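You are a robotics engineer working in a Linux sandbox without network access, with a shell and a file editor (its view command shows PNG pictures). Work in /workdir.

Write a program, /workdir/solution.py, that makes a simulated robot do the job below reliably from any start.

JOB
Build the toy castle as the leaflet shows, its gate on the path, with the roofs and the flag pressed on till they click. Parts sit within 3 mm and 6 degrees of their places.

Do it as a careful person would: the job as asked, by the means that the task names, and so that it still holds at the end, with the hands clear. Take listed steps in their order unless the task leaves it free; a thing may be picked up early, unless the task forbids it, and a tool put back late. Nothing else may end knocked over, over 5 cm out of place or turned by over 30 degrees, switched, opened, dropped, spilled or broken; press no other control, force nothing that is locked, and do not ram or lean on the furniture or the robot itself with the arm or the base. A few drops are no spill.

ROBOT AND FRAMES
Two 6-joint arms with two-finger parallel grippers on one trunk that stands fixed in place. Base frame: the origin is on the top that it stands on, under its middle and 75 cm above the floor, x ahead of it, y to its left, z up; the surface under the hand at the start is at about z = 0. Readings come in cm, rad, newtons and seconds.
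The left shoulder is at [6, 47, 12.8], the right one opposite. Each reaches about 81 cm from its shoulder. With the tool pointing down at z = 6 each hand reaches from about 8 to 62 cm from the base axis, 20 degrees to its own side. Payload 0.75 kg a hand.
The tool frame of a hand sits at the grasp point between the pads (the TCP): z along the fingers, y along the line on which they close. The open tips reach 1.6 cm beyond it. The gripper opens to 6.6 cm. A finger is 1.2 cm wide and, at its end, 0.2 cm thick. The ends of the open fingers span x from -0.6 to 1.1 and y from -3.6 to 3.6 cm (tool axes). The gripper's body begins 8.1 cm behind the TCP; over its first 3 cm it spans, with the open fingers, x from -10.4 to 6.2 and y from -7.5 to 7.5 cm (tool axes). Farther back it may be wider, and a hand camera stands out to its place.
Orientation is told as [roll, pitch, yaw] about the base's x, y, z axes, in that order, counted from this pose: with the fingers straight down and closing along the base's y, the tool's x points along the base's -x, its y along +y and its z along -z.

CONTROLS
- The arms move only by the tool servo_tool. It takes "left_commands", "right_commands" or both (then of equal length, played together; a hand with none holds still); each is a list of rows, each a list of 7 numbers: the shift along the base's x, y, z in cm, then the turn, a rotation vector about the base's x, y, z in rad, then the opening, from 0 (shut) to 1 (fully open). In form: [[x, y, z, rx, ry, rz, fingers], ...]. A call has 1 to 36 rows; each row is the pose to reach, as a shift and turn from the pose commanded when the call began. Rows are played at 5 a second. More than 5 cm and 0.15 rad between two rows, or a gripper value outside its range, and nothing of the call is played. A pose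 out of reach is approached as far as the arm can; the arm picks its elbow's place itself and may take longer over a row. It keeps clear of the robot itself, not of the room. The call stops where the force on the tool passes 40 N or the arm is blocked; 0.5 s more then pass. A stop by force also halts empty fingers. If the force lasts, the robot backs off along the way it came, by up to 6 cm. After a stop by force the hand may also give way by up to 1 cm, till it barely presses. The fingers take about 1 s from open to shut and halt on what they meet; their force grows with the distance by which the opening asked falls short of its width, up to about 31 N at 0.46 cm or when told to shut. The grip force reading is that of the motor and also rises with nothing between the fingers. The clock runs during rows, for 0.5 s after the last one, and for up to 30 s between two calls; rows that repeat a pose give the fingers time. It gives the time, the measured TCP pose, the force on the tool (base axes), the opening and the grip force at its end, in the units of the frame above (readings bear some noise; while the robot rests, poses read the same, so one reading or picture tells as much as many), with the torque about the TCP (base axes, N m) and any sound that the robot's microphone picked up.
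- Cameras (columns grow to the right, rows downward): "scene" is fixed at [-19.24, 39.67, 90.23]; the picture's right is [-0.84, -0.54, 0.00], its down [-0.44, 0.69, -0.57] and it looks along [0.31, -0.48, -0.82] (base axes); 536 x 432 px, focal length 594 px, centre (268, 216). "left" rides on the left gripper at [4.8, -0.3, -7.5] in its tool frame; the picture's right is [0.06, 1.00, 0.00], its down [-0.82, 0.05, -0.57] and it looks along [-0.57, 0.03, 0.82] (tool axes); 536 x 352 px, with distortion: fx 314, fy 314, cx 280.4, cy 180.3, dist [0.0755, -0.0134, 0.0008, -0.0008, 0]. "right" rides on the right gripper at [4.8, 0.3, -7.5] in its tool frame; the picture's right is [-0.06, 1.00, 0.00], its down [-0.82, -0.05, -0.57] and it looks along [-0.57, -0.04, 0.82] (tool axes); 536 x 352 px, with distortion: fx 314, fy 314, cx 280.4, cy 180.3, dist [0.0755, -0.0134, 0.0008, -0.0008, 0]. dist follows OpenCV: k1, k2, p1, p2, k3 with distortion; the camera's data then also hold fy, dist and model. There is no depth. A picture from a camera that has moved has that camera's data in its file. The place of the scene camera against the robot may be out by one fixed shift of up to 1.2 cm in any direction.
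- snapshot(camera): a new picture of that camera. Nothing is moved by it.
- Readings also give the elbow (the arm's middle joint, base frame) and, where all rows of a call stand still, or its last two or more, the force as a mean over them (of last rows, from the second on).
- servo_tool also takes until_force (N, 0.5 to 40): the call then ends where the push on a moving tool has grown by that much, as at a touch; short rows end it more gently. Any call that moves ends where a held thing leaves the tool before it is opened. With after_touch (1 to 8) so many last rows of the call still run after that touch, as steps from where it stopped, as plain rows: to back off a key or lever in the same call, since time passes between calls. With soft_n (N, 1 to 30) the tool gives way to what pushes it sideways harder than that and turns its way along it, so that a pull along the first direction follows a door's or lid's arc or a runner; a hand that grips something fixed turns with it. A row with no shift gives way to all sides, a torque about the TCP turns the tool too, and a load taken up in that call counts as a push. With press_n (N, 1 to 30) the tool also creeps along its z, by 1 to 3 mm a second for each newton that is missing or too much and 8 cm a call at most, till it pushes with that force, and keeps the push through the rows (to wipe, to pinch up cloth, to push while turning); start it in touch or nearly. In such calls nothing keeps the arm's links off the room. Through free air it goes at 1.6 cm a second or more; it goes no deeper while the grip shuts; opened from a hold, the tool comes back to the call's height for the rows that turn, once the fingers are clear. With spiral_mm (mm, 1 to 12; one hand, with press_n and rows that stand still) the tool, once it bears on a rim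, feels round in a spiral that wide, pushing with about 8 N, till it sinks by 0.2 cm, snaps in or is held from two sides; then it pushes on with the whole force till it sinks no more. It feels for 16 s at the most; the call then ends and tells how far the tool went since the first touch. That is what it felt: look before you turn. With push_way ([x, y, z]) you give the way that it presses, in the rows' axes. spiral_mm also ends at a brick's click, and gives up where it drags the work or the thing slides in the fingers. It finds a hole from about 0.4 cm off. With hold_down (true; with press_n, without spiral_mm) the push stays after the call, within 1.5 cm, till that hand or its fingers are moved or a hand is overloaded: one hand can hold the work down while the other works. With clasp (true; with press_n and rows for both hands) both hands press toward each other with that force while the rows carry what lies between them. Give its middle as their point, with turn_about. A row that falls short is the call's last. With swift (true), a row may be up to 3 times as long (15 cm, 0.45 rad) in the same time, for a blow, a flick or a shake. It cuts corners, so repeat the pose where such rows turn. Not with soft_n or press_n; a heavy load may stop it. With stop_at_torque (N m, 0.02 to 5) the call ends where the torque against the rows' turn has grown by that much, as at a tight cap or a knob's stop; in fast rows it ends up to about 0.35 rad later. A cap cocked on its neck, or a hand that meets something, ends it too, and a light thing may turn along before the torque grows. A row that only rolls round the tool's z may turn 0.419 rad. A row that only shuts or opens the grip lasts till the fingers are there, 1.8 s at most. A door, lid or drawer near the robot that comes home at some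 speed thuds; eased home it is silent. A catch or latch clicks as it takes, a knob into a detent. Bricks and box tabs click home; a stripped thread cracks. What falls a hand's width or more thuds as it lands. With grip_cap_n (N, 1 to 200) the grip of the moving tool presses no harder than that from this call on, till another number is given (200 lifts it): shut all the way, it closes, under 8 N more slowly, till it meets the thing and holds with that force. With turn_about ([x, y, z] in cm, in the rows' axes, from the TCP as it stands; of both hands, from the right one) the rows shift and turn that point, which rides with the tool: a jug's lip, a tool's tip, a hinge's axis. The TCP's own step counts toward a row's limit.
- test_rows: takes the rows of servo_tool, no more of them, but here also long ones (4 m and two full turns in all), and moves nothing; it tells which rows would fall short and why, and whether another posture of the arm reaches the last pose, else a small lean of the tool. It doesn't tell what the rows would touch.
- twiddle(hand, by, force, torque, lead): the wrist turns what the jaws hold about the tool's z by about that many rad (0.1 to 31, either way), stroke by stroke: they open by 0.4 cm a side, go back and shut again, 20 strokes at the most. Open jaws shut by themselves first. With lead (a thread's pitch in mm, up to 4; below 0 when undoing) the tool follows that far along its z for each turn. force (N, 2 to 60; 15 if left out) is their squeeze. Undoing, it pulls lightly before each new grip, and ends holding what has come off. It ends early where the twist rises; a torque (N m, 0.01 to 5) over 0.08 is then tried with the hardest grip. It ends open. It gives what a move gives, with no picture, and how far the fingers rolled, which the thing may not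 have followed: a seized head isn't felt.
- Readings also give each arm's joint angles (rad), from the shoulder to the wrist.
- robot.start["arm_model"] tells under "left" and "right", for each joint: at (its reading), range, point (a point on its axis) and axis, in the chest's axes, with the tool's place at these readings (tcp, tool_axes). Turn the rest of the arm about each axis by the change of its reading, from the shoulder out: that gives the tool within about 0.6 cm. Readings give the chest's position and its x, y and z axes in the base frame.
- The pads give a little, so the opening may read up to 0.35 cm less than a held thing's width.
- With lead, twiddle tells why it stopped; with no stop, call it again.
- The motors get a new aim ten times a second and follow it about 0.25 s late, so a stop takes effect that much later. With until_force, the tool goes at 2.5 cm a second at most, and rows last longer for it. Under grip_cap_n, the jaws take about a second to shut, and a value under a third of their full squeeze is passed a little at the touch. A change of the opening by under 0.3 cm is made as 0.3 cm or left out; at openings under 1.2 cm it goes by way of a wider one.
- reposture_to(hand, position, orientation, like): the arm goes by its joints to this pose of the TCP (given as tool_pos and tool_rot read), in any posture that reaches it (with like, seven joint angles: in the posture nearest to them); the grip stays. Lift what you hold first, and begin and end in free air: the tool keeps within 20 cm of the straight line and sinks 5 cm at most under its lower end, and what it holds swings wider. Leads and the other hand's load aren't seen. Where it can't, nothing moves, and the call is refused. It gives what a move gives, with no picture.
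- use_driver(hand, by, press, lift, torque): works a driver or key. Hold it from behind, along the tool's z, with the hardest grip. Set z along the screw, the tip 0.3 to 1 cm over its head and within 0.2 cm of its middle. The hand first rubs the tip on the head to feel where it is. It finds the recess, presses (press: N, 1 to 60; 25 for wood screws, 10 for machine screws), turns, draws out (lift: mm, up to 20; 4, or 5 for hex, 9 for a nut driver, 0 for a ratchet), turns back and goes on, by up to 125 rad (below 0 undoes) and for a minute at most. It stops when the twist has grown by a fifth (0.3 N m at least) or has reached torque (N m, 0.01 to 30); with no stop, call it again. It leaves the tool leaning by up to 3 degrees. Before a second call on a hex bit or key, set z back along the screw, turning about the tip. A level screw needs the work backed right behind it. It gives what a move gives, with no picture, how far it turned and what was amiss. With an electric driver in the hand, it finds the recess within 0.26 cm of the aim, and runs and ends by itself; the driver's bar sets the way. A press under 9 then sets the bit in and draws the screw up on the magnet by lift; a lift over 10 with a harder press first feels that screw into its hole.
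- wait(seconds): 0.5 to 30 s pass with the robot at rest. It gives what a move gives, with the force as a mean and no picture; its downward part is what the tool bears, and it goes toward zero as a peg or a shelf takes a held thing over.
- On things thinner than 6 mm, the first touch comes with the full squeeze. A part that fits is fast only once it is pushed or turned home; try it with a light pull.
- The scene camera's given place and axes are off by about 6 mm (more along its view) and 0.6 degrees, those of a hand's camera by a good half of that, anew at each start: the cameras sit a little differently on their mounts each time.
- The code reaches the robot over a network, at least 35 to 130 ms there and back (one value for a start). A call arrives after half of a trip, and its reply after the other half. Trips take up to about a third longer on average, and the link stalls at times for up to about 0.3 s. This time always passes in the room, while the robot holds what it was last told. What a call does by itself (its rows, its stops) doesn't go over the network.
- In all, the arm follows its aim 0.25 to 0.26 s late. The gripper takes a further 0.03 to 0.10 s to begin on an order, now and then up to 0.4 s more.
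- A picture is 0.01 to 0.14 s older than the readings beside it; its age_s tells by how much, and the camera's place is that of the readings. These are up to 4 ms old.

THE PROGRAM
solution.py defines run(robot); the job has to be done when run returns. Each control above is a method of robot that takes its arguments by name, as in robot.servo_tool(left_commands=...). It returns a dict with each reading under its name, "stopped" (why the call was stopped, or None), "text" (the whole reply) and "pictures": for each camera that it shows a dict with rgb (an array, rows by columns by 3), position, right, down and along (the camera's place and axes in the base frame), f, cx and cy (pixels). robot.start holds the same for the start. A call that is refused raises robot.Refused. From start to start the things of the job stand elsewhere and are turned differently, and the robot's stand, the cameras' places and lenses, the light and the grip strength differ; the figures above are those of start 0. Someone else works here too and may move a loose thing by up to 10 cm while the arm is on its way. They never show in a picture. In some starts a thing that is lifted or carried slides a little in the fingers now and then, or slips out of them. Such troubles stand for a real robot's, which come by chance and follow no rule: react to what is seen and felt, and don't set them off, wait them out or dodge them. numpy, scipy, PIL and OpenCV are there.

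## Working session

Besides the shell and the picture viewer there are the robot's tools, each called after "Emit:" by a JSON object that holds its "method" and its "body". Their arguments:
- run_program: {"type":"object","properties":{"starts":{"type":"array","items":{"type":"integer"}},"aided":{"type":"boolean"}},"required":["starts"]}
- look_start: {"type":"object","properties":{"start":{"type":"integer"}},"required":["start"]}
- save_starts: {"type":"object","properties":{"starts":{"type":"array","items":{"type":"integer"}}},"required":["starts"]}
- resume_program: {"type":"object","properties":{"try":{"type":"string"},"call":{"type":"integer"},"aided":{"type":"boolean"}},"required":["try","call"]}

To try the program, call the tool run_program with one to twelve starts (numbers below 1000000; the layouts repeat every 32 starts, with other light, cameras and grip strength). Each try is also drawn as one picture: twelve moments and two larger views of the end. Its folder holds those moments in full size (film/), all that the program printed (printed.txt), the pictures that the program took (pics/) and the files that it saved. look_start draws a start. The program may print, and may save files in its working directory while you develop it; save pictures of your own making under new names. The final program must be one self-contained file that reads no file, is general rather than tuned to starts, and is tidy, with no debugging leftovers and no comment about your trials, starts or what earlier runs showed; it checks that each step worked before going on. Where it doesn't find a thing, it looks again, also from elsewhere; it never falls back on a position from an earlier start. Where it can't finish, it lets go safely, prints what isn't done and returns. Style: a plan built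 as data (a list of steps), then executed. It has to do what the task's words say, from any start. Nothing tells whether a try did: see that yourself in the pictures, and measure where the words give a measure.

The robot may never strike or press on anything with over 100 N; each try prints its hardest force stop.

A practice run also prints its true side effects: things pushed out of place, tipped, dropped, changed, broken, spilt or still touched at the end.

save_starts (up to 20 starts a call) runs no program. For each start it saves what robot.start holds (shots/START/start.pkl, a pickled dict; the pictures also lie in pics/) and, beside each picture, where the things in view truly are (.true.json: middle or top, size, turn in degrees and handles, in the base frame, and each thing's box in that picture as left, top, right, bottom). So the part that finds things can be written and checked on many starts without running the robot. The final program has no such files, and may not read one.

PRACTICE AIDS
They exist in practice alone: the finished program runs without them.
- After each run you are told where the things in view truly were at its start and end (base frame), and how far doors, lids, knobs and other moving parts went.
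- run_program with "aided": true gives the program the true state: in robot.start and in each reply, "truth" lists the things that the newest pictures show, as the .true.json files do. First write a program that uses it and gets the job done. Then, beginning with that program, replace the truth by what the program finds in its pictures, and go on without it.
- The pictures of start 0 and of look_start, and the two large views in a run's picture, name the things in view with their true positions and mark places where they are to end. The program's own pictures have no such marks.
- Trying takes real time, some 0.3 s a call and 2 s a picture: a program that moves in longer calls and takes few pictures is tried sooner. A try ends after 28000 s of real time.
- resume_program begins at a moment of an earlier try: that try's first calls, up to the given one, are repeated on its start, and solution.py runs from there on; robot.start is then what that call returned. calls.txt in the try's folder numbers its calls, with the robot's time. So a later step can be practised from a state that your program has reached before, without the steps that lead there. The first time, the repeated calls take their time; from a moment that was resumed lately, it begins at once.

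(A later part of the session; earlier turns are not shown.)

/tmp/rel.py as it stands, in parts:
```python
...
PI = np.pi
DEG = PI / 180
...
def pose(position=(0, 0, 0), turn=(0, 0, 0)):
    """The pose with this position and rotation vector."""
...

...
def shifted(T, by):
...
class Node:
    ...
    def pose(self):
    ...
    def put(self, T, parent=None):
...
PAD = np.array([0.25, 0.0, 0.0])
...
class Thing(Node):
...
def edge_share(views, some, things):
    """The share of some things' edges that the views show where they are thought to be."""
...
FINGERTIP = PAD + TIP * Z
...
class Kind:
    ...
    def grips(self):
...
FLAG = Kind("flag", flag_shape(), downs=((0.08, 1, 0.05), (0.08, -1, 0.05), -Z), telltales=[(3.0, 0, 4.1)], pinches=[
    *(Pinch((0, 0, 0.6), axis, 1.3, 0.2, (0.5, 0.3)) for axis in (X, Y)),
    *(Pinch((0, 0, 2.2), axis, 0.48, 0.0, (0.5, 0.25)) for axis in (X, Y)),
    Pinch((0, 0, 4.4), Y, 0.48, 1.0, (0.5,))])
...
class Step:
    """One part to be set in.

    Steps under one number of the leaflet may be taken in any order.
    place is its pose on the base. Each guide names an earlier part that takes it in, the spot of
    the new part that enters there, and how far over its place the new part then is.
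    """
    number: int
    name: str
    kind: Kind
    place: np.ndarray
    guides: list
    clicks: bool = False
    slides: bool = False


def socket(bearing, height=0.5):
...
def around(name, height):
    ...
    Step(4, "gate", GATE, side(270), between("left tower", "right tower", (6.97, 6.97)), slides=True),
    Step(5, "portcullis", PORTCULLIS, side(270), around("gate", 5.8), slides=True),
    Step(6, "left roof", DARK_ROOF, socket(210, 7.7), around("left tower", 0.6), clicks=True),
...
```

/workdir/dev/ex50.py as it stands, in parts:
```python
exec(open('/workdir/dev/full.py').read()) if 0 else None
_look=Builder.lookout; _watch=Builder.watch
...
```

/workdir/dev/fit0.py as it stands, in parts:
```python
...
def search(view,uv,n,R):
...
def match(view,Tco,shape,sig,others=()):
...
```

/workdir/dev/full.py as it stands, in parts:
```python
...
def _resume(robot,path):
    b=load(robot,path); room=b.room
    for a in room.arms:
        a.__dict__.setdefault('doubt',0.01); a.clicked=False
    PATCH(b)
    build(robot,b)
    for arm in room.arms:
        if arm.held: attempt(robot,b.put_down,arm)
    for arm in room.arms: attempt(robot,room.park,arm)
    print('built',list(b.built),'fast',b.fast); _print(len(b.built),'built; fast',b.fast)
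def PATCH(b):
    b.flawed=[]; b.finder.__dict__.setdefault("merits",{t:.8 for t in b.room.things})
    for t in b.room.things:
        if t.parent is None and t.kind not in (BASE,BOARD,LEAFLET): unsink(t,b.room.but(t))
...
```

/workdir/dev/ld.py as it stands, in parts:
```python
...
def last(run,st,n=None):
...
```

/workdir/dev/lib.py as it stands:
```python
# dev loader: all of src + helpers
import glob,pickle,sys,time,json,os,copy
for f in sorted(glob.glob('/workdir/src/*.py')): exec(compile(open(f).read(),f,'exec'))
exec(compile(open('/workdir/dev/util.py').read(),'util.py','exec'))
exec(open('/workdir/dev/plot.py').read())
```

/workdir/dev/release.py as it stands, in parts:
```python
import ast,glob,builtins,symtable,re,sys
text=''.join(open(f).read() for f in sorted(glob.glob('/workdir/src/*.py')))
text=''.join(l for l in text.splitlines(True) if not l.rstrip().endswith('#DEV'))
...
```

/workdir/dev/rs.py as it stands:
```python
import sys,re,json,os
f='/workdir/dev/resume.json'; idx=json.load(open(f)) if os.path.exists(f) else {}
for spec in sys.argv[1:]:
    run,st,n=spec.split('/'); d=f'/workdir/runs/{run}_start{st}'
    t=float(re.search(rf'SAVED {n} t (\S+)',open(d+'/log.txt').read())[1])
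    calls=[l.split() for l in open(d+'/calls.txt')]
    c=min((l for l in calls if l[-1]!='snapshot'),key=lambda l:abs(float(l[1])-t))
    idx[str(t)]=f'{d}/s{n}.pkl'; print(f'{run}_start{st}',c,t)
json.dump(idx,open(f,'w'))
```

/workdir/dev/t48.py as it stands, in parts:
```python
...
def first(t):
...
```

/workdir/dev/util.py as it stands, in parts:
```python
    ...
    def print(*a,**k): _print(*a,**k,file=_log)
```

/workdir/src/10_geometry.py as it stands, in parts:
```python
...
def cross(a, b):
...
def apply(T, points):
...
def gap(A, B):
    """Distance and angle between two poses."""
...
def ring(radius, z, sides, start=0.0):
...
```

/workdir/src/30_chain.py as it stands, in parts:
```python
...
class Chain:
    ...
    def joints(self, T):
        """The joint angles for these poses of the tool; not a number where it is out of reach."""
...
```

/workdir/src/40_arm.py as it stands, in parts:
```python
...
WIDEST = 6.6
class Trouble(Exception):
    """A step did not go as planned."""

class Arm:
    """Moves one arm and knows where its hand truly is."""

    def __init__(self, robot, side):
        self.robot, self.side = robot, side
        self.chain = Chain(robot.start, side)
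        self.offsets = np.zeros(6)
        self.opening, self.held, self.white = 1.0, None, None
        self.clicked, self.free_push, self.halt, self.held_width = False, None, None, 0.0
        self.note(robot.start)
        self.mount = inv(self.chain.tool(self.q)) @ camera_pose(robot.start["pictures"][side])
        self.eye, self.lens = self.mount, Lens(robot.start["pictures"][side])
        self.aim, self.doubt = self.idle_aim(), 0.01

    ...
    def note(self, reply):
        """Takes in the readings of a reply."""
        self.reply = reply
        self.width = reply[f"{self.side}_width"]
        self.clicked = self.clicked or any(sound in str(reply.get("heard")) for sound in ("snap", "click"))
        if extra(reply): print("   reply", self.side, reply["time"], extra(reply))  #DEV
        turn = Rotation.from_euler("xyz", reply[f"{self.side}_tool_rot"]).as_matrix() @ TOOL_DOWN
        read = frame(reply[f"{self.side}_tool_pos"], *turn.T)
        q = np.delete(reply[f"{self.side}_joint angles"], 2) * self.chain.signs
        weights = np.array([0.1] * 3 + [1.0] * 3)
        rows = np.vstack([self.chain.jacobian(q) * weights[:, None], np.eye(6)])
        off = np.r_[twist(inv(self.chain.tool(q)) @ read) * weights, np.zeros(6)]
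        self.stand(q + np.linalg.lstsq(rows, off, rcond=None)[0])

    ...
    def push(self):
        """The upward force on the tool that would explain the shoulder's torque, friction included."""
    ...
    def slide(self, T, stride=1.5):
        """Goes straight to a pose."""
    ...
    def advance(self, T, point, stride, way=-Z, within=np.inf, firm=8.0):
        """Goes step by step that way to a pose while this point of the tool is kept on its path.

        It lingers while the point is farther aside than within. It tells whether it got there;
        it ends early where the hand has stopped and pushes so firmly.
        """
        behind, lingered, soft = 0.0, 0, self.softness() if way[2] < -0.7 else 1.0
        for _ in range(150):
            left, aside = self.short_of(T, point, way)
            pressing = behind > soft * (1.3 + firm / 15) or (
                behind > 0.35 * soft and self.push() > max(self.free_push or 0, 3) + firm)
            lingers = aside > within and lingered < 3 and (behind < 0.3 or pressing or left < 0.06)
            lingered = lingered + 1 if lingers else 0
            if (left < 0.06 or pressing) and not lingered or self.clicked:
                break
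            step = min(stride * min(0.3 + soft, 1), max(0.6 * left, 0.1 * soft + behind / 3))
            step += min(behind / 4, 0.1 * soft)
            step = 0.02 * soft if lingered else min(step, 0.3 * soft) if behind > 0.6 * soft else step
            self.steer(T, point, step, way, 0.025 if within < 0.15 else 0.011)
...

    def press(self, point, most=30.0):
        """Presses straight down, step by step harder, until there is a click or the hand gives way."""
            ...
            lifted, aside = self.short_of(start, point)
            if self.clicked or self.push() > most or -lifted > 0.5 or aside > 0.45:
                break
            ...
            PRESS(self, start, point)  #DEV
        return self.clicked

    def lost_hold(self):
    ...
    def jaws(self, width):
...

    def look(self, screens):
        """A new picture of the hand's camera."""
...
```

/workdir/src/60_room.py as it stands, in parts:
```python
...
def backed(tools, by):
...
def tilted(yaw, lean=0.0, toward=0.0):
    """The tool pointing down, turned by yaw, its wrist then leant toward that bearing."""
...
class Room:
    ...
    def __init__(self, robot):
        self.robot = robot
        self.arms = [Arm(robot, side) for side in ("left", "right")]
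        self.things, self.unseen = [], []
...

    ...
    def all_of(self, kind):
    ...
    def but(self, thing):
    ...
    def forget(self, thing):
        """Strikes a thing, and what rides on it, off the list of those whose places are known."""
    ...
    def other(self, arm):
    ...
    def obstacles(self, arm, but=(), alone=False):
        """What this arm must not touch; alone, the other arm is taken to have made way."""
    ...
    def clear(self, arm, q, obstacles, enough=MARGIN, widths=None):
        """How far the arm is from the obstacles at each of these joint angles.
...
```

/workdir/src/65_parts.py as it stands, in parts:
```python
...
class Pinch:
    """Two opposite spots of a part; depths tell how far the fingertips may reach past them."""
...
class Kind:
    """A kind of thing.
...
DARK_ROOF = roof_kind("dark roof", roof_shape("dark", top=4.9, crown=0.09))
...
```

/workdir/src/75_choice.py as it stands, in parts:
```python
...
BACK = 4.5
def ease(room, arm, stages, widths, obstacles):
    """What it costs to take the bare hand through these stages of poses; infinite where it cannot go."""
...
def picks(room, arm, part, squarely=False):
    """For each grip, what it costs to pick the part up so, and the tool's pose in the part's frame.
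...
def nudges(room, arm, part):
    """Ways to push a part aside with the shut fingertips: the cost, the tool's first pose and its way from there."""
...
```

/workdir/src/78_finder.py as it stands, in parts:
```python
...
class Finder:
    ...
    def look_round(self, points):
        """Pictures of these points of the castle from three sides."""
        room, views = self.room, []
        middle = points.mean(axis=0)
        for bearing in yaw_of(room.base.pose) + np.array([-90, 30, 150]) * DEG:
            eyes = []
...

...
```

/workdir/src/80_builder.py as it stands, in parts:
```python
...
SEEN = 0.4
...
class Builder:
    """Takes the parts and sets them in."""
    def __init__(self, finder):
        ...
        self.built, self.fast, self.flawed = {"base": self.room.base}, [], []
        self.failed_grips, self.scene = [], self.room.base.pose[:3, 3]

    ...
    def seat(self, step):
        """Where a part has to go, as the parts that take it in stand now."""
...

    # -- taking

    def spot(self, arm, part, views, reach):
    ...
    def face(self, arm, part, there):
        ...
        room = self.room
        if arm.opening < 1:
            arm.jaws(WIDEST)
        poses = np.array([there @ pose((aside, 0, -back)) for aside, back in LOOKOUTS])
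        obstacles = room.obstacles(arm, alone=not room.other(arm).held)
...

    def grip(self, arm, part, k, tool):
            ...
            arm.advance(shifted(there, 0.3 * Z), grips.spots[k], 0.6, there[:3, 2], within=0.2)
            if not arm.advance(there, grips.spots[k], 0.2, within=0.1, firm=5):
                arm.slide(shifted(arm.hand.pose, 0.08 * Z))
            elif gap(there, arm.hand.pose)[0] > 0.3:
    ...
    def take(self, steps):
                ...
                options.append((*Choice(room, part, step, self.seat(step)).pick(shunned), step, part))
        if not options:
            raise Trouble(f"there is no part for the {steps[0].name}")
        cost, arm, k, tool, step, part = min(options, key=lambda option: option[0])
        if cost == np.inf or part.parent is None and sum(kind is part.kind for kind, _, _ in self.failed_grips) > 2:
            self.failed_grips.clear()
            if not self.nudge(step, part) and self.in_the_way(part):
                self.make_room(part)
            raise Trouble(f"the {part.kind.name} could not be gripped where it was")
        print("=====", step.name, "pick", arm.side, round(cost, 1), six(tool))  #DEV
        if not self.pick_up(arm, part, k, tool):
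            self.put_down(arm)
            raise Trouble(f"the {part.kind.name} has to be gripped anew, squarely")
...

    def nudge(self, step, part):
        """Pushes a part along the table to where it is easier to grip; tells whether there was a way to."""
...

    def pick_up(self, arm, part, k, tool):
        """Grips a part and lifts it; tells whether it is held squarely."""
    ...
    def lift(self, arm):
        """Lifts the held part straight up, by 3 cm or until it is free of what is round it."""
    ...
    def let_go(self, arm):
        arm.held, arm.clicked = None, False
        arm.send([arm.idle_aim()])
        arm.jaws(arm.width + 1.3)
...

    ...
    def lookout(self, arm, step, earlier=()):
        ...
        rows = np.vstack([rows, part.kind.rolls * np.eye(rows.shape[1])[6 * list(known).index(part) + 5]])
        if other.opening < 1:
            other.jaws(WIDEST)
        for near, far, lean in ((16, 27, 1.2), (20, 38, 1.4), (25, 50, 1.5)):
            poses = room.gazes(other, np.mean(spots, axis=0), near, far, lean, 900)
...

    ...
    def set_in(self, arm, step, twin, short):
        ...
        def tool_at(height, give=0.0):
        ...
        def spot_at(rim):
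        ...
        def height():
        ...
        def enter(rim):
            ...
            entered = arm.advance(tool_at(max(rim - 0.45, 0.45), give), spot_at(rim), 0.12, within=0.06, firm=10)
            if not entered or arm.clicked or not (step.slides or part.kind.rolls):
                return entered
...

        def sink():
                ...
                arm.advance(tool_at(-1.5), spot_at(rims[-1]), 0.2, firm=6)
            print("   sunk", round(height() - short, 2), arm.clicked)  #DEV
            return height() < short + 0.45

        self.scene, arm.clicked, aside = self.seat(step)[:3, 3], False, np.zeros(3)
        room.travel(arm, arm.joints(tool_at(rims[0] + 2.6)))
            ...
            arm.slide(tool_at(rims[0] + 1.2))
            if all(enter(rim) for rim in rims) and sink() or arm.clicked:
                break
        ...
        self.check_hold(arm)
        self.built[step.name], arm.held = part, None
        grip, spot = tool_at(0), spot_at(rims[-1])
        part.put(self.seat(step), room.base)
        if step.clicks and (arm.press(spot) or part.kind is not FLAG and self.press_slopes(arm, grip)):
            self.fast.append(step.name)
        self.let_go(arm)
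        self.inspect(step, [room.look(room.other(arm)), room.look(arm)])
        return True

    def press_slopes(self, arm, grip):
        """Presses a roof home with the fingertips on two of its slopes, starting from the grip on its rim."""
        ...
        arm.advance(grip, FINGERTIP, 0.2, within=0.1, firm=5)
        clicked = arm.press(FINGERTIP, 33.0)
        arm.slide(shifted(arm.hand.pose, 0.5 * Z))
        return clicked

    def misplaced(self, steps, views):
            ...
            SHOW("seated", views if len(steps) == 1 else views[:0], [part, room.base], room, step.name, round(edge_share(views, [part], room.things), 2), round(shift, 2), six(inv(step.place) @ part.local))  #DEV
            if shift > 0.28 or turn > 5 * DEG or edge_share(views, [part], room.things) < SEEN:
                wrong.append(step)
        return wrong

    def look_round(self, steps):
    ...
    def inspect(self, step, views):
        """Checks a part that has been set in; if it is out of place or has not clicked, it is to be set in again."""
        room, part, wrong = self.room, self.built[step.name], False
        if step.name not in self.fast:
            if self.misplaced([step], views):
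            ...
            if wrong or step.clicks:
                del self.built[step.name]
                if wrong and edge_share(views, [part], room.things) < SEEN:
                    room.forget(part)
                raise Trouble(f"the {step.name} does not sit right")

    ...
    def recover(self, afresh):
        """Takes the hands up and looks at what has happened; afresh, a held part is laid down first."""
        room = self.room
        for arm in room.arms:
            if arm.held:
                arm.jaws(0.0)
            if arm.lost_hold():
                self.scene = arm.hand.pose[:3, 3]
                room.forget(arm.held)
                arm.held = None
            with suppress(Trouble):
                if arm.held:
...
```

```bash
cd /workdir && cp -r src dev/src_048 && python3 - <<'EOF'
def edit(f,*pairs):
    p='/workdir/src/'+f; s=open(p).read()
    for a,b in pairs:
        assert s.count(a)==1,(f,a,s.count(a)); s=s.replace(a,b)
    open(p,'w').write(s)
edit('40_arm.py',
('''class Arm:
    """Moves one arm and knows where its hand truly is."""

    def __init__(self, robot, side):
        self.robot, self.side = robot, side
''','''class Ear:
    """Remembers a click, whichever arm's reply told of it."""
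    clicked = False

    def listen(self, reply):
        self.clicked = self.clicked or any(sound in str(reply.get("heard")) for sound in ("snap", "click"))


class Arm:
    """Moves one arm and knows where its hand truly is."""

    def __init__(self, robot, side, ear):
        self.robot, self.side, self.ear = robot, side, ear
'''),
("self.clicked, self.free_push, self.halt, self.held_width = False, None, None, 0.0","self.free_push, self.halt, self.held_width = None, None, 0.0"),
('''        self.clicked = self.clicked or any(sound in str(reply.get("heard")) for sound in ("snap", "click"))
        if extra''','''        self.ear.listen(reply)
        if extra'''),
("and not lingered or self.clicked:","and not lingered or self.ear.clicked:"),
("if self.clicked or self.push() > most","if self.ear.clicked or self.push() > most"),
("        return self.clicked\n","        return self.ear.clicked\n"),
)
edit('60_room.py',
('''        self.robot = robot
        self.arms = [Arm(robot, side) for side in ("left", "right")]''','''        self.robot, self.ear = robot, Ear()
        self.arms = [Arm(robot, side, self.ear) for side in ("left", "right")]'''))
edit('70_plan.py',
('''    the new part that enters there, and how far over its place the new part then is.
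''','''    the new part that enters there, and how far over its place the new part then is.
    A sunken part sits in a narrow slot, which leaves it no play and little of it in sight.
'''),
("    slides: bool = False\n","    slides: bool = False\n    sunken: bool = False\n"),
('around("gate", 5.8), slides=True)','around("gate", 5.8), slides=True, sunken=True)'))
edit('78_finder.py',
('''        """Pictures of these points of the castle from three sides."""
        room, views = self.room, []
        middle = points.mean(axis=0)
''','''        """Pictures of these points of the castle from three sides, taken with both hands empty."""
        room, views = self.room, []
        middle = points.mean(axis=0)
        for arm in room.arms:
            arm.open_wide()
'''))
edit('40_arm.py',
('''    def look(self, screens):''','''    def open_wide(self):
        """Takes the fingers as far out of the camera's view as they go."""
        if self.opening < 1:
            self.jaws(WIDEST)

    def look(self, screens):'''))
edit('80_builder.py',
('''        if arm.opening < 1:
            arm.jaws(WIDEST)
''','''        arm.open_wide()
'''),
('''        if other.opening < 1:
            other.jaws(WIDEST)
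''','''        other.open_wide()
'''),
("self.failed_grips, self.scene = [], self.room.base.pose[:3, 3]","self.failed_grips, self.scene, self.in_work = [], self.room.base.pose[:3, 3], None"),
('''            if not arm.advance(there, grips.spots[k], 0.2, within=0.1, firm=5):
''','''            if not arm.advance(there, grips.spots[k], 0.2, within=0.1, firm=5) or part.parent is self.room.base:
'''),
('''        if not options:
            raise Trouble(f"there is no part for the {steps[0].name}")
''','''        if not options:
            self.seek_in_place(steps)
            raise Trouble(f"there was no loose part for the {steps[0].name}")
'''),
('''        if not self.pick_up(arm, part, k, tool):
''','''        self.in_work = (arm, step, part)
        if not self.pick_up(arm, part, k, tool):
'''),
('''    def nudge(self, step, part):''','''    def seek_in_place(self, steps):
        """Looks whether the parts of these steps, which are not on the table, are in their places after all."""
        for step in steps:
            views = self.look_round([step])
            self.note_built(step, Thing(step.kind, step.place, self.room.base))
            with suppress(Trouble):
                self.inspect(step, views)

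    def nudge(self, step, part):'''),
('''        self.failed_grips.clear()
        self.lift(arm)
''','''        self.failed_grips.clear()
        if self.room.ear.clicked:
            raise Trouble(f"the {part.kind.name} clicked home as it was gripped")
        self.lift(arm)
'''),
("        arm.held, arm.clicked = None, False\n","        arm.held = None\n"),
("if not entered or arm.clicked or not","if not entered or room.ear.clicked or not"),
('round(height() - short, 2), arm.clicked)','round(height() - short, 2), room.ear.clicked)'),
("self.scene, arm.clicked, aside = self.seat(step)[:3, 3], False, np.zeros(3)","self.scene, self.in_work, aside = self.seat(step)[:3, 3], (arm, step, part), np.zeros(3)"),
("and sink() or arm.clicked:","and sink() or room.ear.clicked:"),
('''        self.built[step.name], arm.held = part, None
        grip, spot = tool_at(0), spot_at(rims[-1])
        part.put(self.seat(step), room.base)
        if step.clicks and (arm.press(spot) or part.kind is not FLAG and self.press_slopes(arm, grip)):
            self.fast.append(step.name)
        self.let_go(arm)
        self.inspect(step, [room.look(room.other(arm)), room.look(arm)])
        return True
''','''        arm.held, grip, spot = None, tool_at(0), spot_at(rims[-1])
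        part.put(self.seat(step), room.base)
        if step.clicks and not arm.press(spot) and part.kind is not FLAG:
            self.press_slopes(arm, grip)
        self.leave(arm, step, part)
        return True

    def note_built(self, step, part):
        part.put(self.seat(step), self.room.base)
        self.built[step.name], self.room.things = part, self.room.but(part) + [part]

    def leave(self, arm, step, part):
        """Lets go of a part in its place and checks it; it is fast if it has clicked."""
        room = self.room
        self.note_built(step, part)
        if room.ear.clicked:
            self.fast.append(step.name)
            room.ear.clicked = False
        self.let_go(arm)
        self.inspect(step, [room.look(room.other(arm)), room.look(arm)])
'''),
('''        clicked = arm.press(FINGERTIP, 33.0)
        arm.slide(shifted(arm.hand.pose, 0.5 * Z))
        return clicked
''','''        arm.press(FINGERTIP, 33.0)
        arm.slide(shifted(arm.hand.pose, 0.5 * Z))
'''),
('''            if shift > 0.28 or turn > 5 * DEG or edge_share(views, [part], room.things) < SEEN:
                wrong.append(step)
        return wrong
''','''            if shift > (0.5 if step.sunken else 0.28) or turn > 5 * DEG or not self.in_sight(step, views):
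                wrong.append(step)
        return wrong

    def in_sight(self, step, views):
        return edge_share(views, [self.built[step.name]], self.room.things) > (0.25 if step.sunken else SEEN)
'''),
('''        room, part, wrong = self.room, self.built[step.name], False
''','''        wrong = False
'''),
('''                del self.built[step.name]
                if wrong and edge_share(views, [part], room.things) < SEEN:
                    room.forget(part)
''','''                if wrong and not self.in_sight(step, views):
                    self.room.forget(self.built[step.name])
                del self.built[step.name]
'''),
('''        """Takes the hands up and looks at what has happened; afresh, a held part is laid down first."""
        room = self.room
''','''        """Takes the hands up and looks at what has happened; afresh, a held part is laid down first.

        A part that has clicked in the meantime is fast, and is left where it is.
        """
        room = self.room
        if room.ear.clicked and self.in_work:
            self.leave(*self.in_work)
'''),
)
EOF
grep -n "clicked" src/*.py; grep -n "^BACK" src/*.py; python3 dev/release.py /tmp/rel.py
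```

```text
src/40_arm.py:15:    clicked = False
src/40_arm.py:18:        self.clicked = self.clicked or any(sound in str(reply.get("heard")) for sound in ("snap", "click"))
src/40_arm.py:172:            if (left < 0.06 or pressing) and not lingered or self.ear.clicked:
src/40_arm.py:190:            if self.ear.clicked or self.push() > most or -lifted > 0.5 or aside > 0.45:
src/40_arm.py:194:        return self.ear.clicked
src/80_builder.py:232:        if self.room.ear.clicked:
src/80_builder.py:233:            raise Trouble(f"the {part.kind.name} clicked home as it was gripped")
src/80_builder.py:395:            if not entered or room.ear.clicked or not (step.slides or part.kind.rolls):
src/80_builder.py:405:            print("   sunk", round(height() - short, 2), room.ear.clicked)  #DEV
src/80_builder.py:418:            if all(enter(rim) for rim in rims) and sink() or room.ear.clicked:
src/80_builder.py:440:        """Lets go of a part in its place and checks it; it is fast if it has clicked."""
src/80_builder.py:443:        if room.ear.clicked:
src/80_builder.py:445:            room.ear.clicked = False
src/80_builder.py:488:        """Checks a part that has been set in; if it is out of place or has not clicked, it is to be set in again."""
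src/80_builder.py:546:        A part that has clicked in the meantime is fast, and is left where it is.
src/80_builder.py:549:        if room.ear.clicked and self.in_work:
src/75_choice.py:9:BACK = 4.5
never used run
never used run
2809 lines; over 120: 0 over 130: 0
```

```bash
cd /workdir && python3 - <<'EOF'
def edit(f,*pairs):
    p='/workdir/'+f; s=open(p).read()
    for a,b in pairs:
        assert s.count(a)==1,(f,a,s.count(a)); s=s.replace(a,b)
    open(p,'w').write(s)
edit('src/80_builder.py',
("self.failed_grips, self.scene, self.in_work =","self.failed_grips, self.scene, self.clicking ="),
("        self.in_work = (arm, step, part)\n","        self.expect_click(arm, step, part)\n"),
("        self.scene, self.in_work, aside = self.seat(step)[:3, 3], (arm, step, part), np.zeros(3)\n","        self.scene, aside = self.seat(step)[:3, 3], np.zeros(3)\n        self.expect_click(arm, step, part)\n"),
("        if room.ear.clicked and self.in_work:\n            self.leave(*self.in_work)\n","        if room.ear.clicked and self.clicking:\n            self.leave(*self.clicking)\n        room.ear.clicked = False\n"),
('''    # -- taking
''','''    def expect_click(self, arm, step, part):
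        """Notes which part a click will stand for from now on, if any."""
        self.room.ear.clicked, self.clicking = False, (arm, step, part) if step.clicks else None

    # -- taking
'''))
edit('dev/full.py',("a.__dict__.setdefault('doubt',0.01); a.clicked=False","a.__dict__.setdefault('doubt',0.01); a.ear=room.__dict__.setdefault('ear',Ear())"),
("    b.flawed=[];","    b.flawed=[]; b.clicking=None;"))
EOF
cat > dev/ex60.py <<'EOF'
# fault injection: seated portcullis rejected and forgotten; first flag press does nothing; regrip pushes it home
_inspect=Builder.inspect; ONCE=set()
def inspect(self,step,views):
    if step.sunken and 'p' not in ONCE:
        ONCE.add('p'); self.room.forget(self.built.pop(step.name)); raise Trouble('INJECTED portcullis lost')
    return _inspect(self,step,views)
Builder.inspect=inspect
_adv=Arm.advance; _press=Arm.press; _jaws=Arm.jaws
def advance(self,T,point,stride,way=-Z,within=np.inf,firm=8.0):
    if self.held and self.held.kind is FLAG and firm==6 and 'f' not in ONCE: return True
    return _adv(self,T,point,stride,way,within,firm)
def press(self,point,most=30.0):
    if self.hand.pose[2,3]>14.5 and 'f' not in ONCE: ONCE.add('f'); print('INJECTED no press'); return False
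    return _press(self,point,most)
Arm.advance=advance; Arm.press=press
_grip=Builder.grip
def grip(self,arm,part,k,tool):
    seated=part.parent is self.room.base; r=_grip(self,arm,part,k,tool)
    if seated and part.kind is FLAG:
        print('regrip; clicked',self.room.ear.clicked)
        if PUSH: _press(arm,PAD); print('INJECTED push',self.room.ear.clicked)
    return r
Builder.grip=grip
PUSH='start248' in os.getcwd()
EOF
python3 dev/release.py /tmp/rel.py; dev/mk.sh dev/full.py dev/ex60.py; for s in 248 249; do grep -n "SAVED\|=====" runs/043_start$s/log.txt | grep -B1 "portcullis pick" | head -1; done
```

```text
never used run
never used run
2815 lines; over 120: 0 over 130: 0
339:SAVED 6 t 646.6 cpu 88 things 14
339:SAVED 6 t 644.0 cpu 78 things 14
```

```bash
cd /workdir && python3 dev/rs.py 043/248/6 043/249/6
```

```text
043_start248 ['473', '646.6', 's', 'servo_tool'] 646.6
043_start249 ['476', '644.0', 's', 'servo_tool'] 644.0
```

Emit:
{"method": "resume_program", "body": {"try": "043_start248", "call": 473, "aided": false}}

```text
start 248: the program ran to its end; ended at 1160 s after 370 calls; force stops 0; side effects: none; picture: runs/055_start248/film.png
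truly, at the start (base frame, cm): castle base middle [20.4, 3.5, 0.7], turned -154.0 degrees; short tower middle [42.2, 34.8, 3.9], turned 118.0 degrees; short tower middle [30.9, 37.8, 3.9], turned -64.0 degrees; tall tower middle [22.7, 38.0, 5.2], turned -63.0 degrees; castle wall middle [20.3, -24.4, 3.6], turned -92.0 degrees; castle wall middle [25.3, -24.6, 3.6], turned -92.0 degrees; gate wall middle [9.0, -17.6, 2.9], turned 56.0 degrees; portcullis middle [28.8, -35.1, 4.6], turned -92.0 degrees; tower roof middle [-2.4, 14.4, 2.5], turned 45.0 degrees; tower roof middle [16.6, 26.6, 2.5], turned -33.0 degrees; toy flag middle [41.3, -18.9, 0.4], turned 178.0 degrees; slotted board middle [25.2, -28.5, 1.2], turned -92.0 degrees; leaflet middle [53.4, 7.9, 13.3], turned -96.0 degrees
truly, at the end (base frame, cm): castle base middle [20.9, 3.4, 0.7], turned -155.0 degrees; short tower middle [24.4, 11.2, 4.4], turned -125.0 degrees; short tower middle [12.6, 5.8, 4.4], turned -5.0 degrees; tall tower middle [23.3, -1.7, 5.7], turned 115.0 degrees; castle wall middle [23.8, 4.8, 4.0], turned -95.0 degrees; castle wall middle [18.0, 2.0, 4.0], turned -36.0 degrees; gate wall middle [18.6, 8.6, 4.2], turned 25.0 degrees; portcullis middle [18.6, 8.6, 5.0], turned 26.0 degrees; tower roof middle [-4.7, 14.0, 2.5], turned 46.0 degrees; tower roof middle [24.4, 11.2, 10.2], turned 175.0 degrees; tower roof middle [23.3, -1.7, 12.8], turned 54.0 degrees; toy flag middle [41.3, -18.9, 0.4], turned 178.0 degrees; slotted board middle [25.3, -28.5, 1.2], turned -92.0 degrees
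10 built; fast ['left roof', 'red roof']
```

Emit:
{"method": "resume_program", "body": {"try": "043_start249", "call": 476, "aided": false}}

```text
start 249: the program ran to its end; ended at 1275 s after 490 calls; force stops 0; side effects: none; picture: runs/056_start249/film.png
truly, at the start (base frame, cm): castle base middle [21.8, -5.1, 0.7], turned 116.0 degrees; short tower middle [40.7, 35.6, 3.9], turned 75.0 degrees; short tower middle [28.3, 38.1, 3.9], turned -139.0 degrees; tall tower middle [38.1, 12.1, 5.2], turned 171.0 degrees; castle wall middle [25.6, -31.5, 3.6], turned -85.0 degrees; castle wall middle [30.6, -31.1, 3.6], turned -85.0 degrees; gate wall middle [40.8, -13.8, 2.9], turned -9.0 degrees; portcullis middle [35.3, -41.1, 4.6], turned -85.0 degrees; tower roof middle [26.1, 17.3, 2.5], turned -36.0 degrees; tower roof middle [42.2, 24.2, 2.5], turned -49.0 degrees; tower roof middle [14.2, 22.7, 2.5], turned -25.0 degrees; toy flag middle [14.4, -23.9, 0.4], turned -117.0 degrees; leaflet middle [57.6, -4.8, 13.3], turned -91.0 degrees; slotted board middle [30.9, -34.9, 1.2], turned -85.0 degrees
truly, at the end (base frame, cm): castle base middle [21.9, -5.3, 0.7], turned 115.0 degrees; short tower middle [29.8, -8.8, 4.4], turned 145.0 degrees; short tower middle [24.3, 2.9, 4.4], turned -95.0 degrees; tall tower middle [16.8, -7.8, 5.7], turned 25.0 degrees; castle wall middle [23.3, -8.2, 4.0], turned -4.0 degrees; castle wall middle [20.6, -2.4, 4.0], turned -125.0 degrees; gate wall middle [27.0, -2.9, 4.2], turned -65.0 degrees; portcullis middle [27.0, -2.9, 5.0], turned -65.0 degrees; tower roof middle [29.8, -8.8, 10.2], turned 26.0 degrees; tower roof middle [24.3, 2.9, 10.2], turned 145.0 degrees; tower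 roof middle [16.8, -7.8, 12.8], turned 25.0 degrees; toy flag middle [17.9, -7.3, 17.2], turned 25.0 degrees; slotted board middle [32.2, -33.2, 1.2], turned -84.0 degrees
12 built; fast ['left roof', 'right roof', 'red roof', 'flag']
```

```bash
cd /workdir; for d in runs/05[56]_start*; do echo $d; grep -n "Setback\|INJECT\|regrip\|snap\|CRASH\|seated portc\|seated flag\|^built\|=====" $d/log.txt | sed 's/  */ /g' | cut -c1-120; done
```

```text
runs/055_start248
3:===== portcullis pick right 5.1 [ 0. -0.56 8.07 -110.4 110.4 29.58]
57:Setback: INJECTED portcullis lost
63:===== making room inf gate
64:Setback: the portcullis could not be gripped where it was
78: [8] t868 seated portcullis 0.52 0.14 [-0.12 -0.07 -0.02 -0.21 -0.04 0.75]
79:Setback: there was no loose part for the portcullis
83:===== left roof pick left 0.6 [ -0.25 0. 1.8 180. -0. 0. ]
86:Setback: the dark roof is not where it was
90:===== left roof pick left 0.6 [ 0.12 -0.22 1.8 90. 155.88 0. ]
126: reply left 953.4 {'heard': 'snap'}
129:===== red roof pick left 1.3 [ 0.63 -0. 1.88 -0. -165. -0. ]
169: reply left 1026.5 {'heard': 'snap'}
172:===== right roof pick left 11.9 [ 1.72 -0.33 1.89 -156.01 30.36 64.85]
194:Setback: the grip on the dark roof failed
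198:Setback: the dark roof could not be gripped where it was
201:Setback: the dark roof could not be gripped where it was
204:Setback: the dark roof could not be gripped where it was
207:Setback: the dark roof could not be gripped where it was
210:Setback: the dark roof could not be gripped where it was
213:Setback: the dark roof could not be gripped where it was
216:Setback: the dark roof could not be gripped where it was
219:Setback: the dark roof could not be gripped where it was
222:Setback: the dark roof could not be gripped where it was
225:Setback: the dark roof could not be gripped where it was
227:built ['base', 'tall tower', 'left tower', 'right tower', 'left wall', 'right wall', 'gate', 'portcullis', 'left roo
runs/056_start249
3:===== portcullis pick right 1.4 [ -0.25 0. 7.6 180. 0. 0. ]
82:Setback: INJECTED portcullis lost
97: [17] t876 seated portcullis 0.63 0.14 [0.13 0.03 0.03 0.05 0.01 0.33]
98:Setback: there was no loose part for the portcullis
102:===== left roof pick left 1.7 [ 0.43 -0. 1.75 -173.87 0. 46.59]
151: reply left 950.5 {'heard': 'snap'}
154:===== right roof pick left 0.6 [ -0.12 0.22 1.8 155.88 -90. 0. ]
188: reply left 1011.8 {'heard': 'snap'}
191:===== red roof pick left 3.3 [ 0.48 -0.84 1.67 -76.37 -132.27 -20.46]
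236: reply left 1079.8 {'heard': 'snap'}
239:===== flag pick right 8.9 [ 0. 1.19 0.02 58.11 -58.11 75.73]
286:INJECTED no press
287: [45] t1186 seated flag 0.89 0.23 [ 0.1 -0.15 0.14 0.29 -0.04 1.03]
288:Setback: the flag does not sit right
292:===== flag pick right 1.0 [ 0.53 0. 3.2 -0. -165. -0. ]
305:regrip; clicked False
323: reply right 1247.0 {'heard': 'snap'}
333: [55] t1271 seated portcullis 0.74 0.07 [ 0.06 -0.02 0.05 0.02 -0.33 0.38]
337: [55] t1271 seated flag 0.91 0.21 [ 0.02 -0.1 0.19 -0.36 -0.08 0.04]
338:built ['base', 'tall tower', 'left tower', 'right tower', 'left wall', 'right wall', 'gate', 'portcullis', 'left roo
```

```bash
cd /workdir
sed -n '57,66p;172,200p' runs/055_start248/log.txt | sed 's/  */ /g' | cut -c1-130; sed -n '1,60p' src/75_choice.py; sed -n '/^def nudges/,/^class /p' src/75_choice.py
```

```text
Setback: INJECTED portcullis lost
 stand base 0.86 [-0.15 -0.08 -0.01 0.01 0.05 -1.19]
 stand board 0.91 [ 0.12 0.09 0.01 0.01 -0.03 0.01]
 note [ 29. -36.] 0.00 lead inf None None views 3
 note [18. 4.] 0.61 lead 4 portcullis [15.37 5.1 1.77 51.72 90.53 79.77] views 6
SAVED 1 t 760.4 cpu 12 things 14
===== making room inf gate
Setback: the portcullis could not be gripped where it was
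 stand base 0.85 [ 0.03 0.05 0. -0.01 0.01 0.23]
 stand board 0.89 [ 0.05 0.04 0.05 0.01 -0.02 -0.11]
===== right roof pick left 11.9 [ 1.72 -0.33 1.89 -156.01 30.36 64.85]
 [23] t1045 spot 0.79 0.81 [-0.1 -0.14 -0.01 -0. -0.3 0.25]
 [24] t1048 spot 0.74 0.79 [-0.02 -0. -0.01 0.07 0.01 0.28]
 17.4 7.1 z 17.9 b 0.7 P 4.4/ 4.4 [ 7. -6. -7.]
 13.4 5.7 z 15.0 b 0.5 P 5.2/ 5.2 [ 2. -1. -1.]
 10.4 4.5 z 11.6 b 0.6 P 4.6/ 5.2 [ 4. -1. -1.]
 7.4 3.3 z 7.5 b 0.3 P 3.8/ 5.2 [ 4. -1. -1.]
 3.7 2.4 z 4.7 b 0.3 P 4.1/ 5.2 [ 6. -0. -1.]
 1.4 1.9 z 1.1 b 0.0 P 3.5/ 5.2 [ 8. -1. -1.]
 0.7 2.0 z -0.5 b 0.0 P 1.1/ 5.2 [12. 0. -2.]
 0.8 1.5 z -0.6 b 0.0 P 0.3/ 5.2 [ 8. -2. -3.]
 -1.2 -0.3 z 3.1 b 0.8 P 0.8/ 5.2 [ 3. -3. -6.]
 -1.1 -0.7 z 2.6 b 0.5 P 1.1/ 5.2 [ 2. -3. -7.]
 0.5 -1.1 z 2.7 b 0.6 P 0.4/ 5.2 [ 2. -2. -3.]
 0.9 -1.5 z 2.7 b 2.4 P 4.9/ 5.2 [-5. -5. -7.]
 0.8 -1.0 z 1.8 b 1.6 P 4.8/ 5.2 [-6. -5. -4.]
 -0.3 0.1 z 1.2 b 1.1 P 4.7/ 5.2 [-3. -4. -4.]
 -0.7 0.7 z 0.9 b 1.9 P 5.3/ 5.2 [-3. -4. -6.]
 -0.8 0.9 z 0.7 b 1.9 P 3.2/ 5.2 [-4. -5. -6.]
 0.1 1.3 z 0.3 b 1.6 P 1.9/ 5.2 [-3. -5. -6.]
 0.3 1.1 z -0.2 b 1.1 P 2.2/ 5.2 [ 1. -4. -3.]
 gripped 0.0 5.2 [ 0.06 -0.09 -0.03 0.09 0.25 0.17] 23.9
Setback: the grip on the dark roof failed
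 stand base 0.8 [-0.09 -0.01 0.04 -0.07 0.03 -0.04]
 note [-4. 14.] 0.79 lead inf dark roof [-4.02 14.13 -0.07 0.06 -0.19 42.74] views 2
SAVED 7 t 1076.7 cpu 47 things 14
Setback: the dark roof could not be gripped where it was
 stand base 0.84 [-0.07 -0.05 0.09 0.01 0.03 0.53]
SAVED 8 t 1086.0 cpu 49 things 14


# ---------------------------------------------------------------- choosing hands and grips

SKEWS = sorted((abs(yaw) / 10 + abs(tilt) / 6.5, yaw * DEG, tilt * DEG)
               for yaw in (0, -11, 11, -22, 22, -40, 40) for tilt in (0, -8, 8, -16, 16, -25, 25))
SLOT_SKEWS = [(abs(yaw) / 2, yaw * DEG, 0.0) for yaw in (0, -4, 4, -8, 8, -12, 12)]
HANDOVER_COST = 3.0
BACK = 4.5


def ease(room, arm, stages, widths, obstacles):
    """What it costs to take the bare hand through these stages of poses; infinite where it cannot go."""
    stages = np.array(stages)
    q = arm.joints(stages)
    spare = arm.chain.room(q).min(axis=0)
    good = (spare > 0.025) & (stages[0, :, 2, 2] < -0.1) & (np.ptp(q, axis=0).max(axis=1) < 1.2)
    free = np.where(good, 0.6, -1.0)
    for one in q:
        if good.any():
            free[good] = np.minimum(free[good], room.clear(arm, one[good], obstacles, 0.6, widths[good]))
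            good = free > 0.03
    lean = np.arccos(np.clip(-stages[0, :, 2, 2], -1, 1))
    cramped = 4 * np.maximum(0.2 - spare, 0) + 3 * np.maximum(1.0 - q[..., 2].min(axis=0), 0)
    return np.where(good, lean ** 2 + cramped + 1.5 * (0.6 - free), np.inf)


def picks(room, arm, part, squarely=False):
    """For each grip, what it costs to pick the part up so, and the tool's pose in the part's frame.

    Where the hand cannot stand square to a free part it stands askew; to a part in the board, only a little.
    """
    grips, obstacles = part.kind.grips, room.obstacles(arm, [part], alone=True)
    costs, chosen = np.full(len(grips.tools), np.inf), grips.tools.copy()
    up, skews = part.pose[2, :3], SKEWS if part.parent is None else SLOT_SKEWS
    for extra, yaw, tilt in skews[:1] if squarely or part.parent is room.base else skews:
        which = np.flatnonzero(costs > extra + grips.costs + 1)
        if extra > costs.min() + 5 or abs(yaw) > part.kind.play or not len(which):
            continue
        tools = grips.tools[which]
        spots = tools[:, :3, 3] + (tools[:, :3, :3] @ grips.spots[which, :, None])[..., 0]
        askew = np.tile(np.eye(4), (len(which), 1, 1))
        askew[:, :3, :3] = Rotation.from_rotvec(yaw * up + tilt * unit(cross(tools[:, :3, 1], up))).as_matrix()
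        tools = shifted(askew @ shifted(tools, -spots), spots)
        there, spans = part.pose @ tools, grips.span(which, np.hypot(yaw, tilt))
        cost = extra + grips.costs[which] + 3 * (extra > 0) * ~grips.squaring[which] + ease(
            room, arm, [there, backed(there, BACK / 2), backed(there, BACK), shifted(there, 3 * Z)], spans, obstacles)
        better = cost < costs[which]
        if better.any():
            movers = hand_clouds(tools[better], spans[better])
            better[better] = clearance(movers, [(part.shape.bulk, np.eye(4))], 0.3) > 0.25
        costs[which[better]], chosen[which[better]] = cost[better], tools[better]
    return costs, chosen


def easiest_pick(room, part):
    """The cost, the arm, the grip's number and the tool's pose of the easiest way to pick a part up."""
    arm, costs, tools = min(((arm, *picks(room, arm, part)) for arm in room.arms), key=lambda some: some[1].min())
    return costs.min(), arm, costs.argmin(), tools[costs.argmin()]

def nudges(room, arm, part):
    """Ways to push a part aside with the shut fingertips: the cost, the tool's first pose and its way from there."""
    obstacles, own, found = room.obstacles(arm, [part], alone=True), [(part.shape.bulk, part.pose)], []
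    angles = room.random.uniform((-PI, 0, -PI), (PI, 0.85, PI), (800, 3))
    tools = np.array([tilted(*some) for some in angles])
    heights = max(part.shape.solid.lowest(part.pose), 0) + 0.15 + 0.55 * np.sin(angles[:, 1])
    tools = shifted(tools, np.outer(heights, Z) - tools[:, :3, :3] @ FINGERTIP)
    for way, length in itertools.product(ring(1, 0, 12), (5, 9)):
        moved = np.array([shifted(part.pose, 0.3 * Z + by * way) for by in range(length + 1)])
        free = clearance([(part.shape.cloud, moved)], obstacles, 0.2)
        if free.min() > free[0] - 0.15:
            line = apply(part.pose, part.shape.body).mean(axis=0) - np.outer(np.arange(9, 0, -0.2), way)
            close = part.shape.bulk.distance(apply(inv(part.pose), line)) < 1.8
            starts = shifted(tools, line[close.argmax()] * (1, 1, 0))
            stages = [shifted(starts, share * (length + 1) * way) for share in (0, 0.33, 0.66, 1)]
            stages += [backed(starts, BACK), backed(stages[-1], BACK)]
            costs = ease(room, arm, stages, np.zeros(len(starts)), obstacles)
            for k in np.argsort(costs)[:np.isfinite(costs).sum()]:
                way_in = np.array([backed(starts[k], by) for by in (0, 2, BACK)])
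                if clearance(hand_clouds(way_in, 0.0), own, 0.3).min() >= 0.3:
                    found.append((costs[k] + length / 10, starts[k], (length + 1) * way))
                    break
    return found


class Choice:
```

```bash
cd /workdir/runs/055_start248/pics && L=$(ls | grep png | grep -v scene | sort -n); awk '{print $1,$2}' ../calls.txt | tail -1; echo $L | tr ' ' '\n' | tail -42 | head -14 | tr '\n' ' '; ls ../im*.jpg | tail -4; python3 /workdir/dev/grid.py /workdir/view/a.png 4 0.8 $(ls ../im*.jpg | tail -4)
```

```text
843 1160.1
685_left.png 687_left.png 689_left.png 691_left.png 693_left.png 696_left.png 715_right.png 717_right.png 718_left.png 741_right.png 742_left.png 746_left.png 749_left.png 764_right.png ../im021.jpg
../im022.jpg
../im023.jpg
../im024.jpg
```

View /workdir/view/a.png

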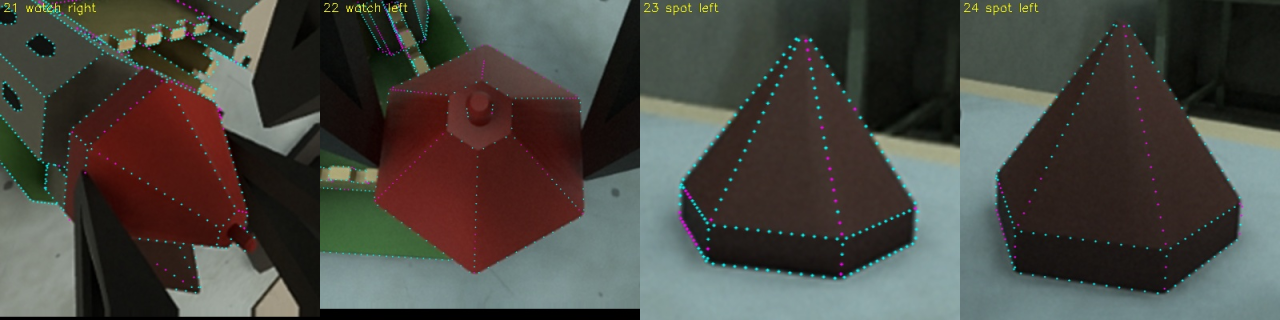

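```bash
cd /workdir && python3 - <<'EOF'
import glob,re
for d in sorted(glob.glob('runs/0[3-5]*_start*/log.txt')):
    L=open(d).read().split('\n')
    for i,l in enumerate(L):
        m=re.match(r'===== (.*roof) pick (\w+) ([\d.]+) (.*)',l)
        if m and float(m[3])>7:
            out=''
            for k in L[i+1:]:
                if k.startswith('====='): break
                if 'gripped' in k and not out: out+=' w'+k.split()[1]
                if k.startswith('Setback'): out+=' '+k[9:50]; break
            st=int(re.search(r'start(\d+)',d)[1])
            print(d[5:8],st,st%32,m[1][:4],m[3],re.sub(' +',' ',m[4]),out)
EOF
```

```text
031 184 24 righ 9.3 [ 1.01 -0.2 1.62 -156.89 15.13 76.53]  w5.39 the dark roof has to be gripped anew, squ
043 248 24 righ 10.3 [ 0.81 -0.63 1.62 -140.47 48.28 68.34]  w5.33 the dark roof has to be gripped anew, squ
055 248 24 righ 11.9 [ 1.72 -0.33 1.89 -156.01 30.36 64.85]  w0.0 the grip on the dark roof failed
```

```bash
cd /workdir && cat > dev/t82.py <<'EOF'
exec(open('/workdir/dev/ld.py').read())
for n in (6,7):
    b=last('055','248',n); room=b.room; arm=room.arms[0]
    part=[t for t in room.all_of(DARK_ROOF) if t.parent is None][0]
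    print(six(part.pose),arm.offsets.round(3))
    costs,tools=picks(room,arm,part); G=part.kind.grips
    for k in np.argsort(costs)[:8]:
        if np.isfinite(costs[k]):
            T=part.pose@tools[k]; sp=apply(G.tools[k],G.spots[k]); 
            print(round(costs[k],1),'pinch',sp.round(1),'skew',round(gap(tools[k],G.tools[k])[1]/DEG),'lean',round(np.arccos(-T[2,2])/DEG),'q',arm.joints(T).round(2))
    print('nudges',len(nudges(room,arm,part)))
    # nearest reachable fingertip positions
    r=np.random.default_rng(0); A=r.uniform((-PI,0,-PI),(PI,1.45,PI),(3000,3)); T0=np.array([tilted(*a) for a in A])
    for y in (10,14,18):
        for x in np.arange(-10,2,1.0):
            T=shifted(T0,np.array([x,y,0.7])-T0[:,:3,:3]@FINGERTIP)
            c=ease(room,arm,[T,backed(T,BACK)],np.zeros(len(T)),room.obstacles(arm,[part],alone=True))
            if np.isfinite(c).any(): print('y',y,'x',x,np.isfinite(c).sum(),'lean',A[c.argmin(),1].round(2)); break
EOF
cd /tmp; python3 /workdir/dev/t82.py; sed -n '/^class Choice/,$p' /workdir/src/75_choice.py | sed -n '/def outlook/,/^    def [a-z]*(/p'
```

```text
[-1.63 14.58  0.04 -0.32 -0.22 43.82] [-0.006 -0.004  0.004 -0.014 -0.061  0.019]
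7.9 pinch [ 0.9 -0.   0.7] skew 11 lean 52 q [-1.26  0.18  2.53 -1.47  0.92  2.57]
8.9 pinch [ 0.9 -0.   0.7] skew 22 lean 45 q [-1.31  0.17  2.4  -1.15  0.93  2.36]
9.1 pinch [ 0.4 -0.8  0.7] skew 22 lean 45 q [-1.31  0.28  2.21 -0.92  1.11  2.36]
nudges 0
y 10 x -1.0 1 lean 0.84
y 14 x -3.0 1 lean 0.97
y 18 x -4.0 1 lean 0.97
[-4.02 14.13  0.03  0.06 -0.19 42.74] [-0.006 -0.004  0.004 -0.014 -0.061  0.019]
nudges 0
y 10 x -1.0 1 lean 0.84
y 14 x -3.0 1 lean 0.97
y 18 x -4.0 1 lean 0.97
    def outlook(self, T):
        """Roughly what it would cost to take the part to its seat if it rested at this pose."""
        room, trial = self.room, Thing(self.part.kind, T)
        then = [np.minimum(self.direct[arm], self.roundabout[arm]).clip(0, 20) for arm in room.arms]
        with room.supposing(room.but(self.part)):
            return min(np.min(np.add([picks(room, arm, trial, True)[0] for arm in room.arms], then)), 30)

    def pick(self, shunned=()):
```

```bash
cd /workdir && cat > dev/t83.py <<'EOF'
exec(open('/workdir/dev/ld.py').read())
def kind(asides):
    return Kind('dark roof',DARK_ROOF.shape,twins=6,downs=DARK_ROOF.downs,play=0.4,pinches=[Pinch(a*cross(axis,Z)+h*Z,axis,5.2,c,d) for axis in ring(1,0,6,PI/6)[:3] for a,h,c,d in asides])
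K=kind([(0,.5,0,(.3,.1)),(0,.65,.6,(.1,)),(-.45,.65,1.5,(.1,)),(.45,.65,1.5,(.1,)),(-.9,.65,4,(.1,)),(.9,.65,4,(.1,))])
print(len(DARK_ROOF.grips.costs),len(K.grips.costs))
for run,st in (('055','248'),('031','184'),('043','248'),('042','216'),('040','216')):
  for n in ((6,) if run=='055' else (0,)):
    try: b=last(run,st,n)
    except Exception as e: continue
    room=b.room; arm=room.arms[0]
    part=min(room.all_of(DARK_ROOF),key=lambda t:t.pose[0,3]); print(run,six(part.pose),arm.offsets.round(3))
    part.kind=K; costs,tools=picks(room,arm,part); G=K.grips
    for k in np.argsort(costs)[:5]:
        if np.isfinite(costs[k]):
            T=part.pose@tools[k]; sp=apply(G.tools[k],G.spots[k]); 
            print('  ',round(costs[k],1),'aside',np.linalg.norm(sp[:2]).round(2),sp[2].round(2),'skew',round(gap(tools[k],G.tools[k])[1]/DEG),'lean',round(np.arccos(-T[2,2])/DEG),'q',arm.joints(T).round(2),six(tools[k])[:3])
EOF
cd /tmp; python3 /workdir/dev/t83.py
```

```text
624 1092
055 [-1.63 14.58  0.04 -0.32 -0.22 43.82] [-0.006 -0.004  0.004 -0.014 -0.061  0.019]
   6.8 aside 0.0 0.65 skew 11 lean 52 q [-1.3   0.19  2.51 -1.49  0.91  2.56] [ 1.01 -0.2   1.77]
   7.6 aside 0.45 0.65 skew 11 lean 52 q [-1.28  0.18  2.52 -1.48  0.92  2.56] [ 1.46 -0.2   1.77]
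   7.8 aside 0.45 0.65 skew 11 lean 52 q [-1.31  0.19  2.51 -1.51  0.9   2.55] [ 0.56 -0.2   1.77]
   10.1 aside 0.9 0.65 skew 11 lean 52 q [-1.26  0.18  2.53 -1.47  0.92  2.57] [ 1.91 -0.2   1.77]
   11.1 aside 0.9 0.65 skew 22 lean 45 q [-1.31  0.17  2.4  -1.15  0.93  2.36] [ 1.72 -0.33  1.89]
031 [-1.81 14.49  0.05  0.04 -0.19 43.69] [-0.007 -0.006  0.008 -0.017 -0.062  0.01 ]
   6.6 aside 0.0 0.5 skew 11 lean 52 q [-1.3   0.2   2.5  -1.49  0.91  2.56] [ 1.01 -0.2   1.62]
   6.6 aside 0.0 0.5 skew 11 lean 52 q [-1.31  0.41  2.09 -0.88  1.29  2.49] [ 0.67 -0.78  1.62]
   6.8 aside 0.0 0.65 skew 11 lean 52 q [-1.3   0.19  2.5  -1.49  0.91  2.55] [ 1.01 -0.2   1.77]
   6.8 aside 0.0 0.65 skew 11 lean 52 q [-1.31  0.41  2.09 -0.88  1.3   2.49] [ 0.67 -0.78  1.77]
   7.6 aside 0.45 0.65 skew 11 lean 52 q [-1.29  0.19  2.51 -1.47  0.92  2.56] [ 1.46 -0.2   1.77]
043 [-1.63 14.58  0.04 -0.32 -0.22 43.82] [-0.006 -0.004  0.004 -0.014 -0.061  0.019]
   6.6 aside 0.0 0.5 skew 11 lean 52 q [-1.31  0.4   2.1  -0.89  1.29  2.49] [ 0.67 -0.78  1.62]
   6.8 aside 0.0 0.65 skew 11 lean 52 q [-1.3   0.19  2.51 -1.49  0.91  2.56] [ 1.01 -0.2   1.77]
   6.8 aside 0.0 0.65 skew 11 lean 52 q [-1.31  0.4   2.1  -0.88  1.29  2.48] [ 0.67 -0.78  1.77]
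   7.6 aside 0.45 0.65 skew 11 lean 52 q [-1.28  0.18  2.52 -1.48  0.92  2.56] [ 1.46 -0.2   1.77]
   7.6 aside 0.45 0.65 skew 11 lean 52 q [-1.29  0.4   2.09 -0.88  1.3   2.48] [ 0.9  -1.17  1.77]
```

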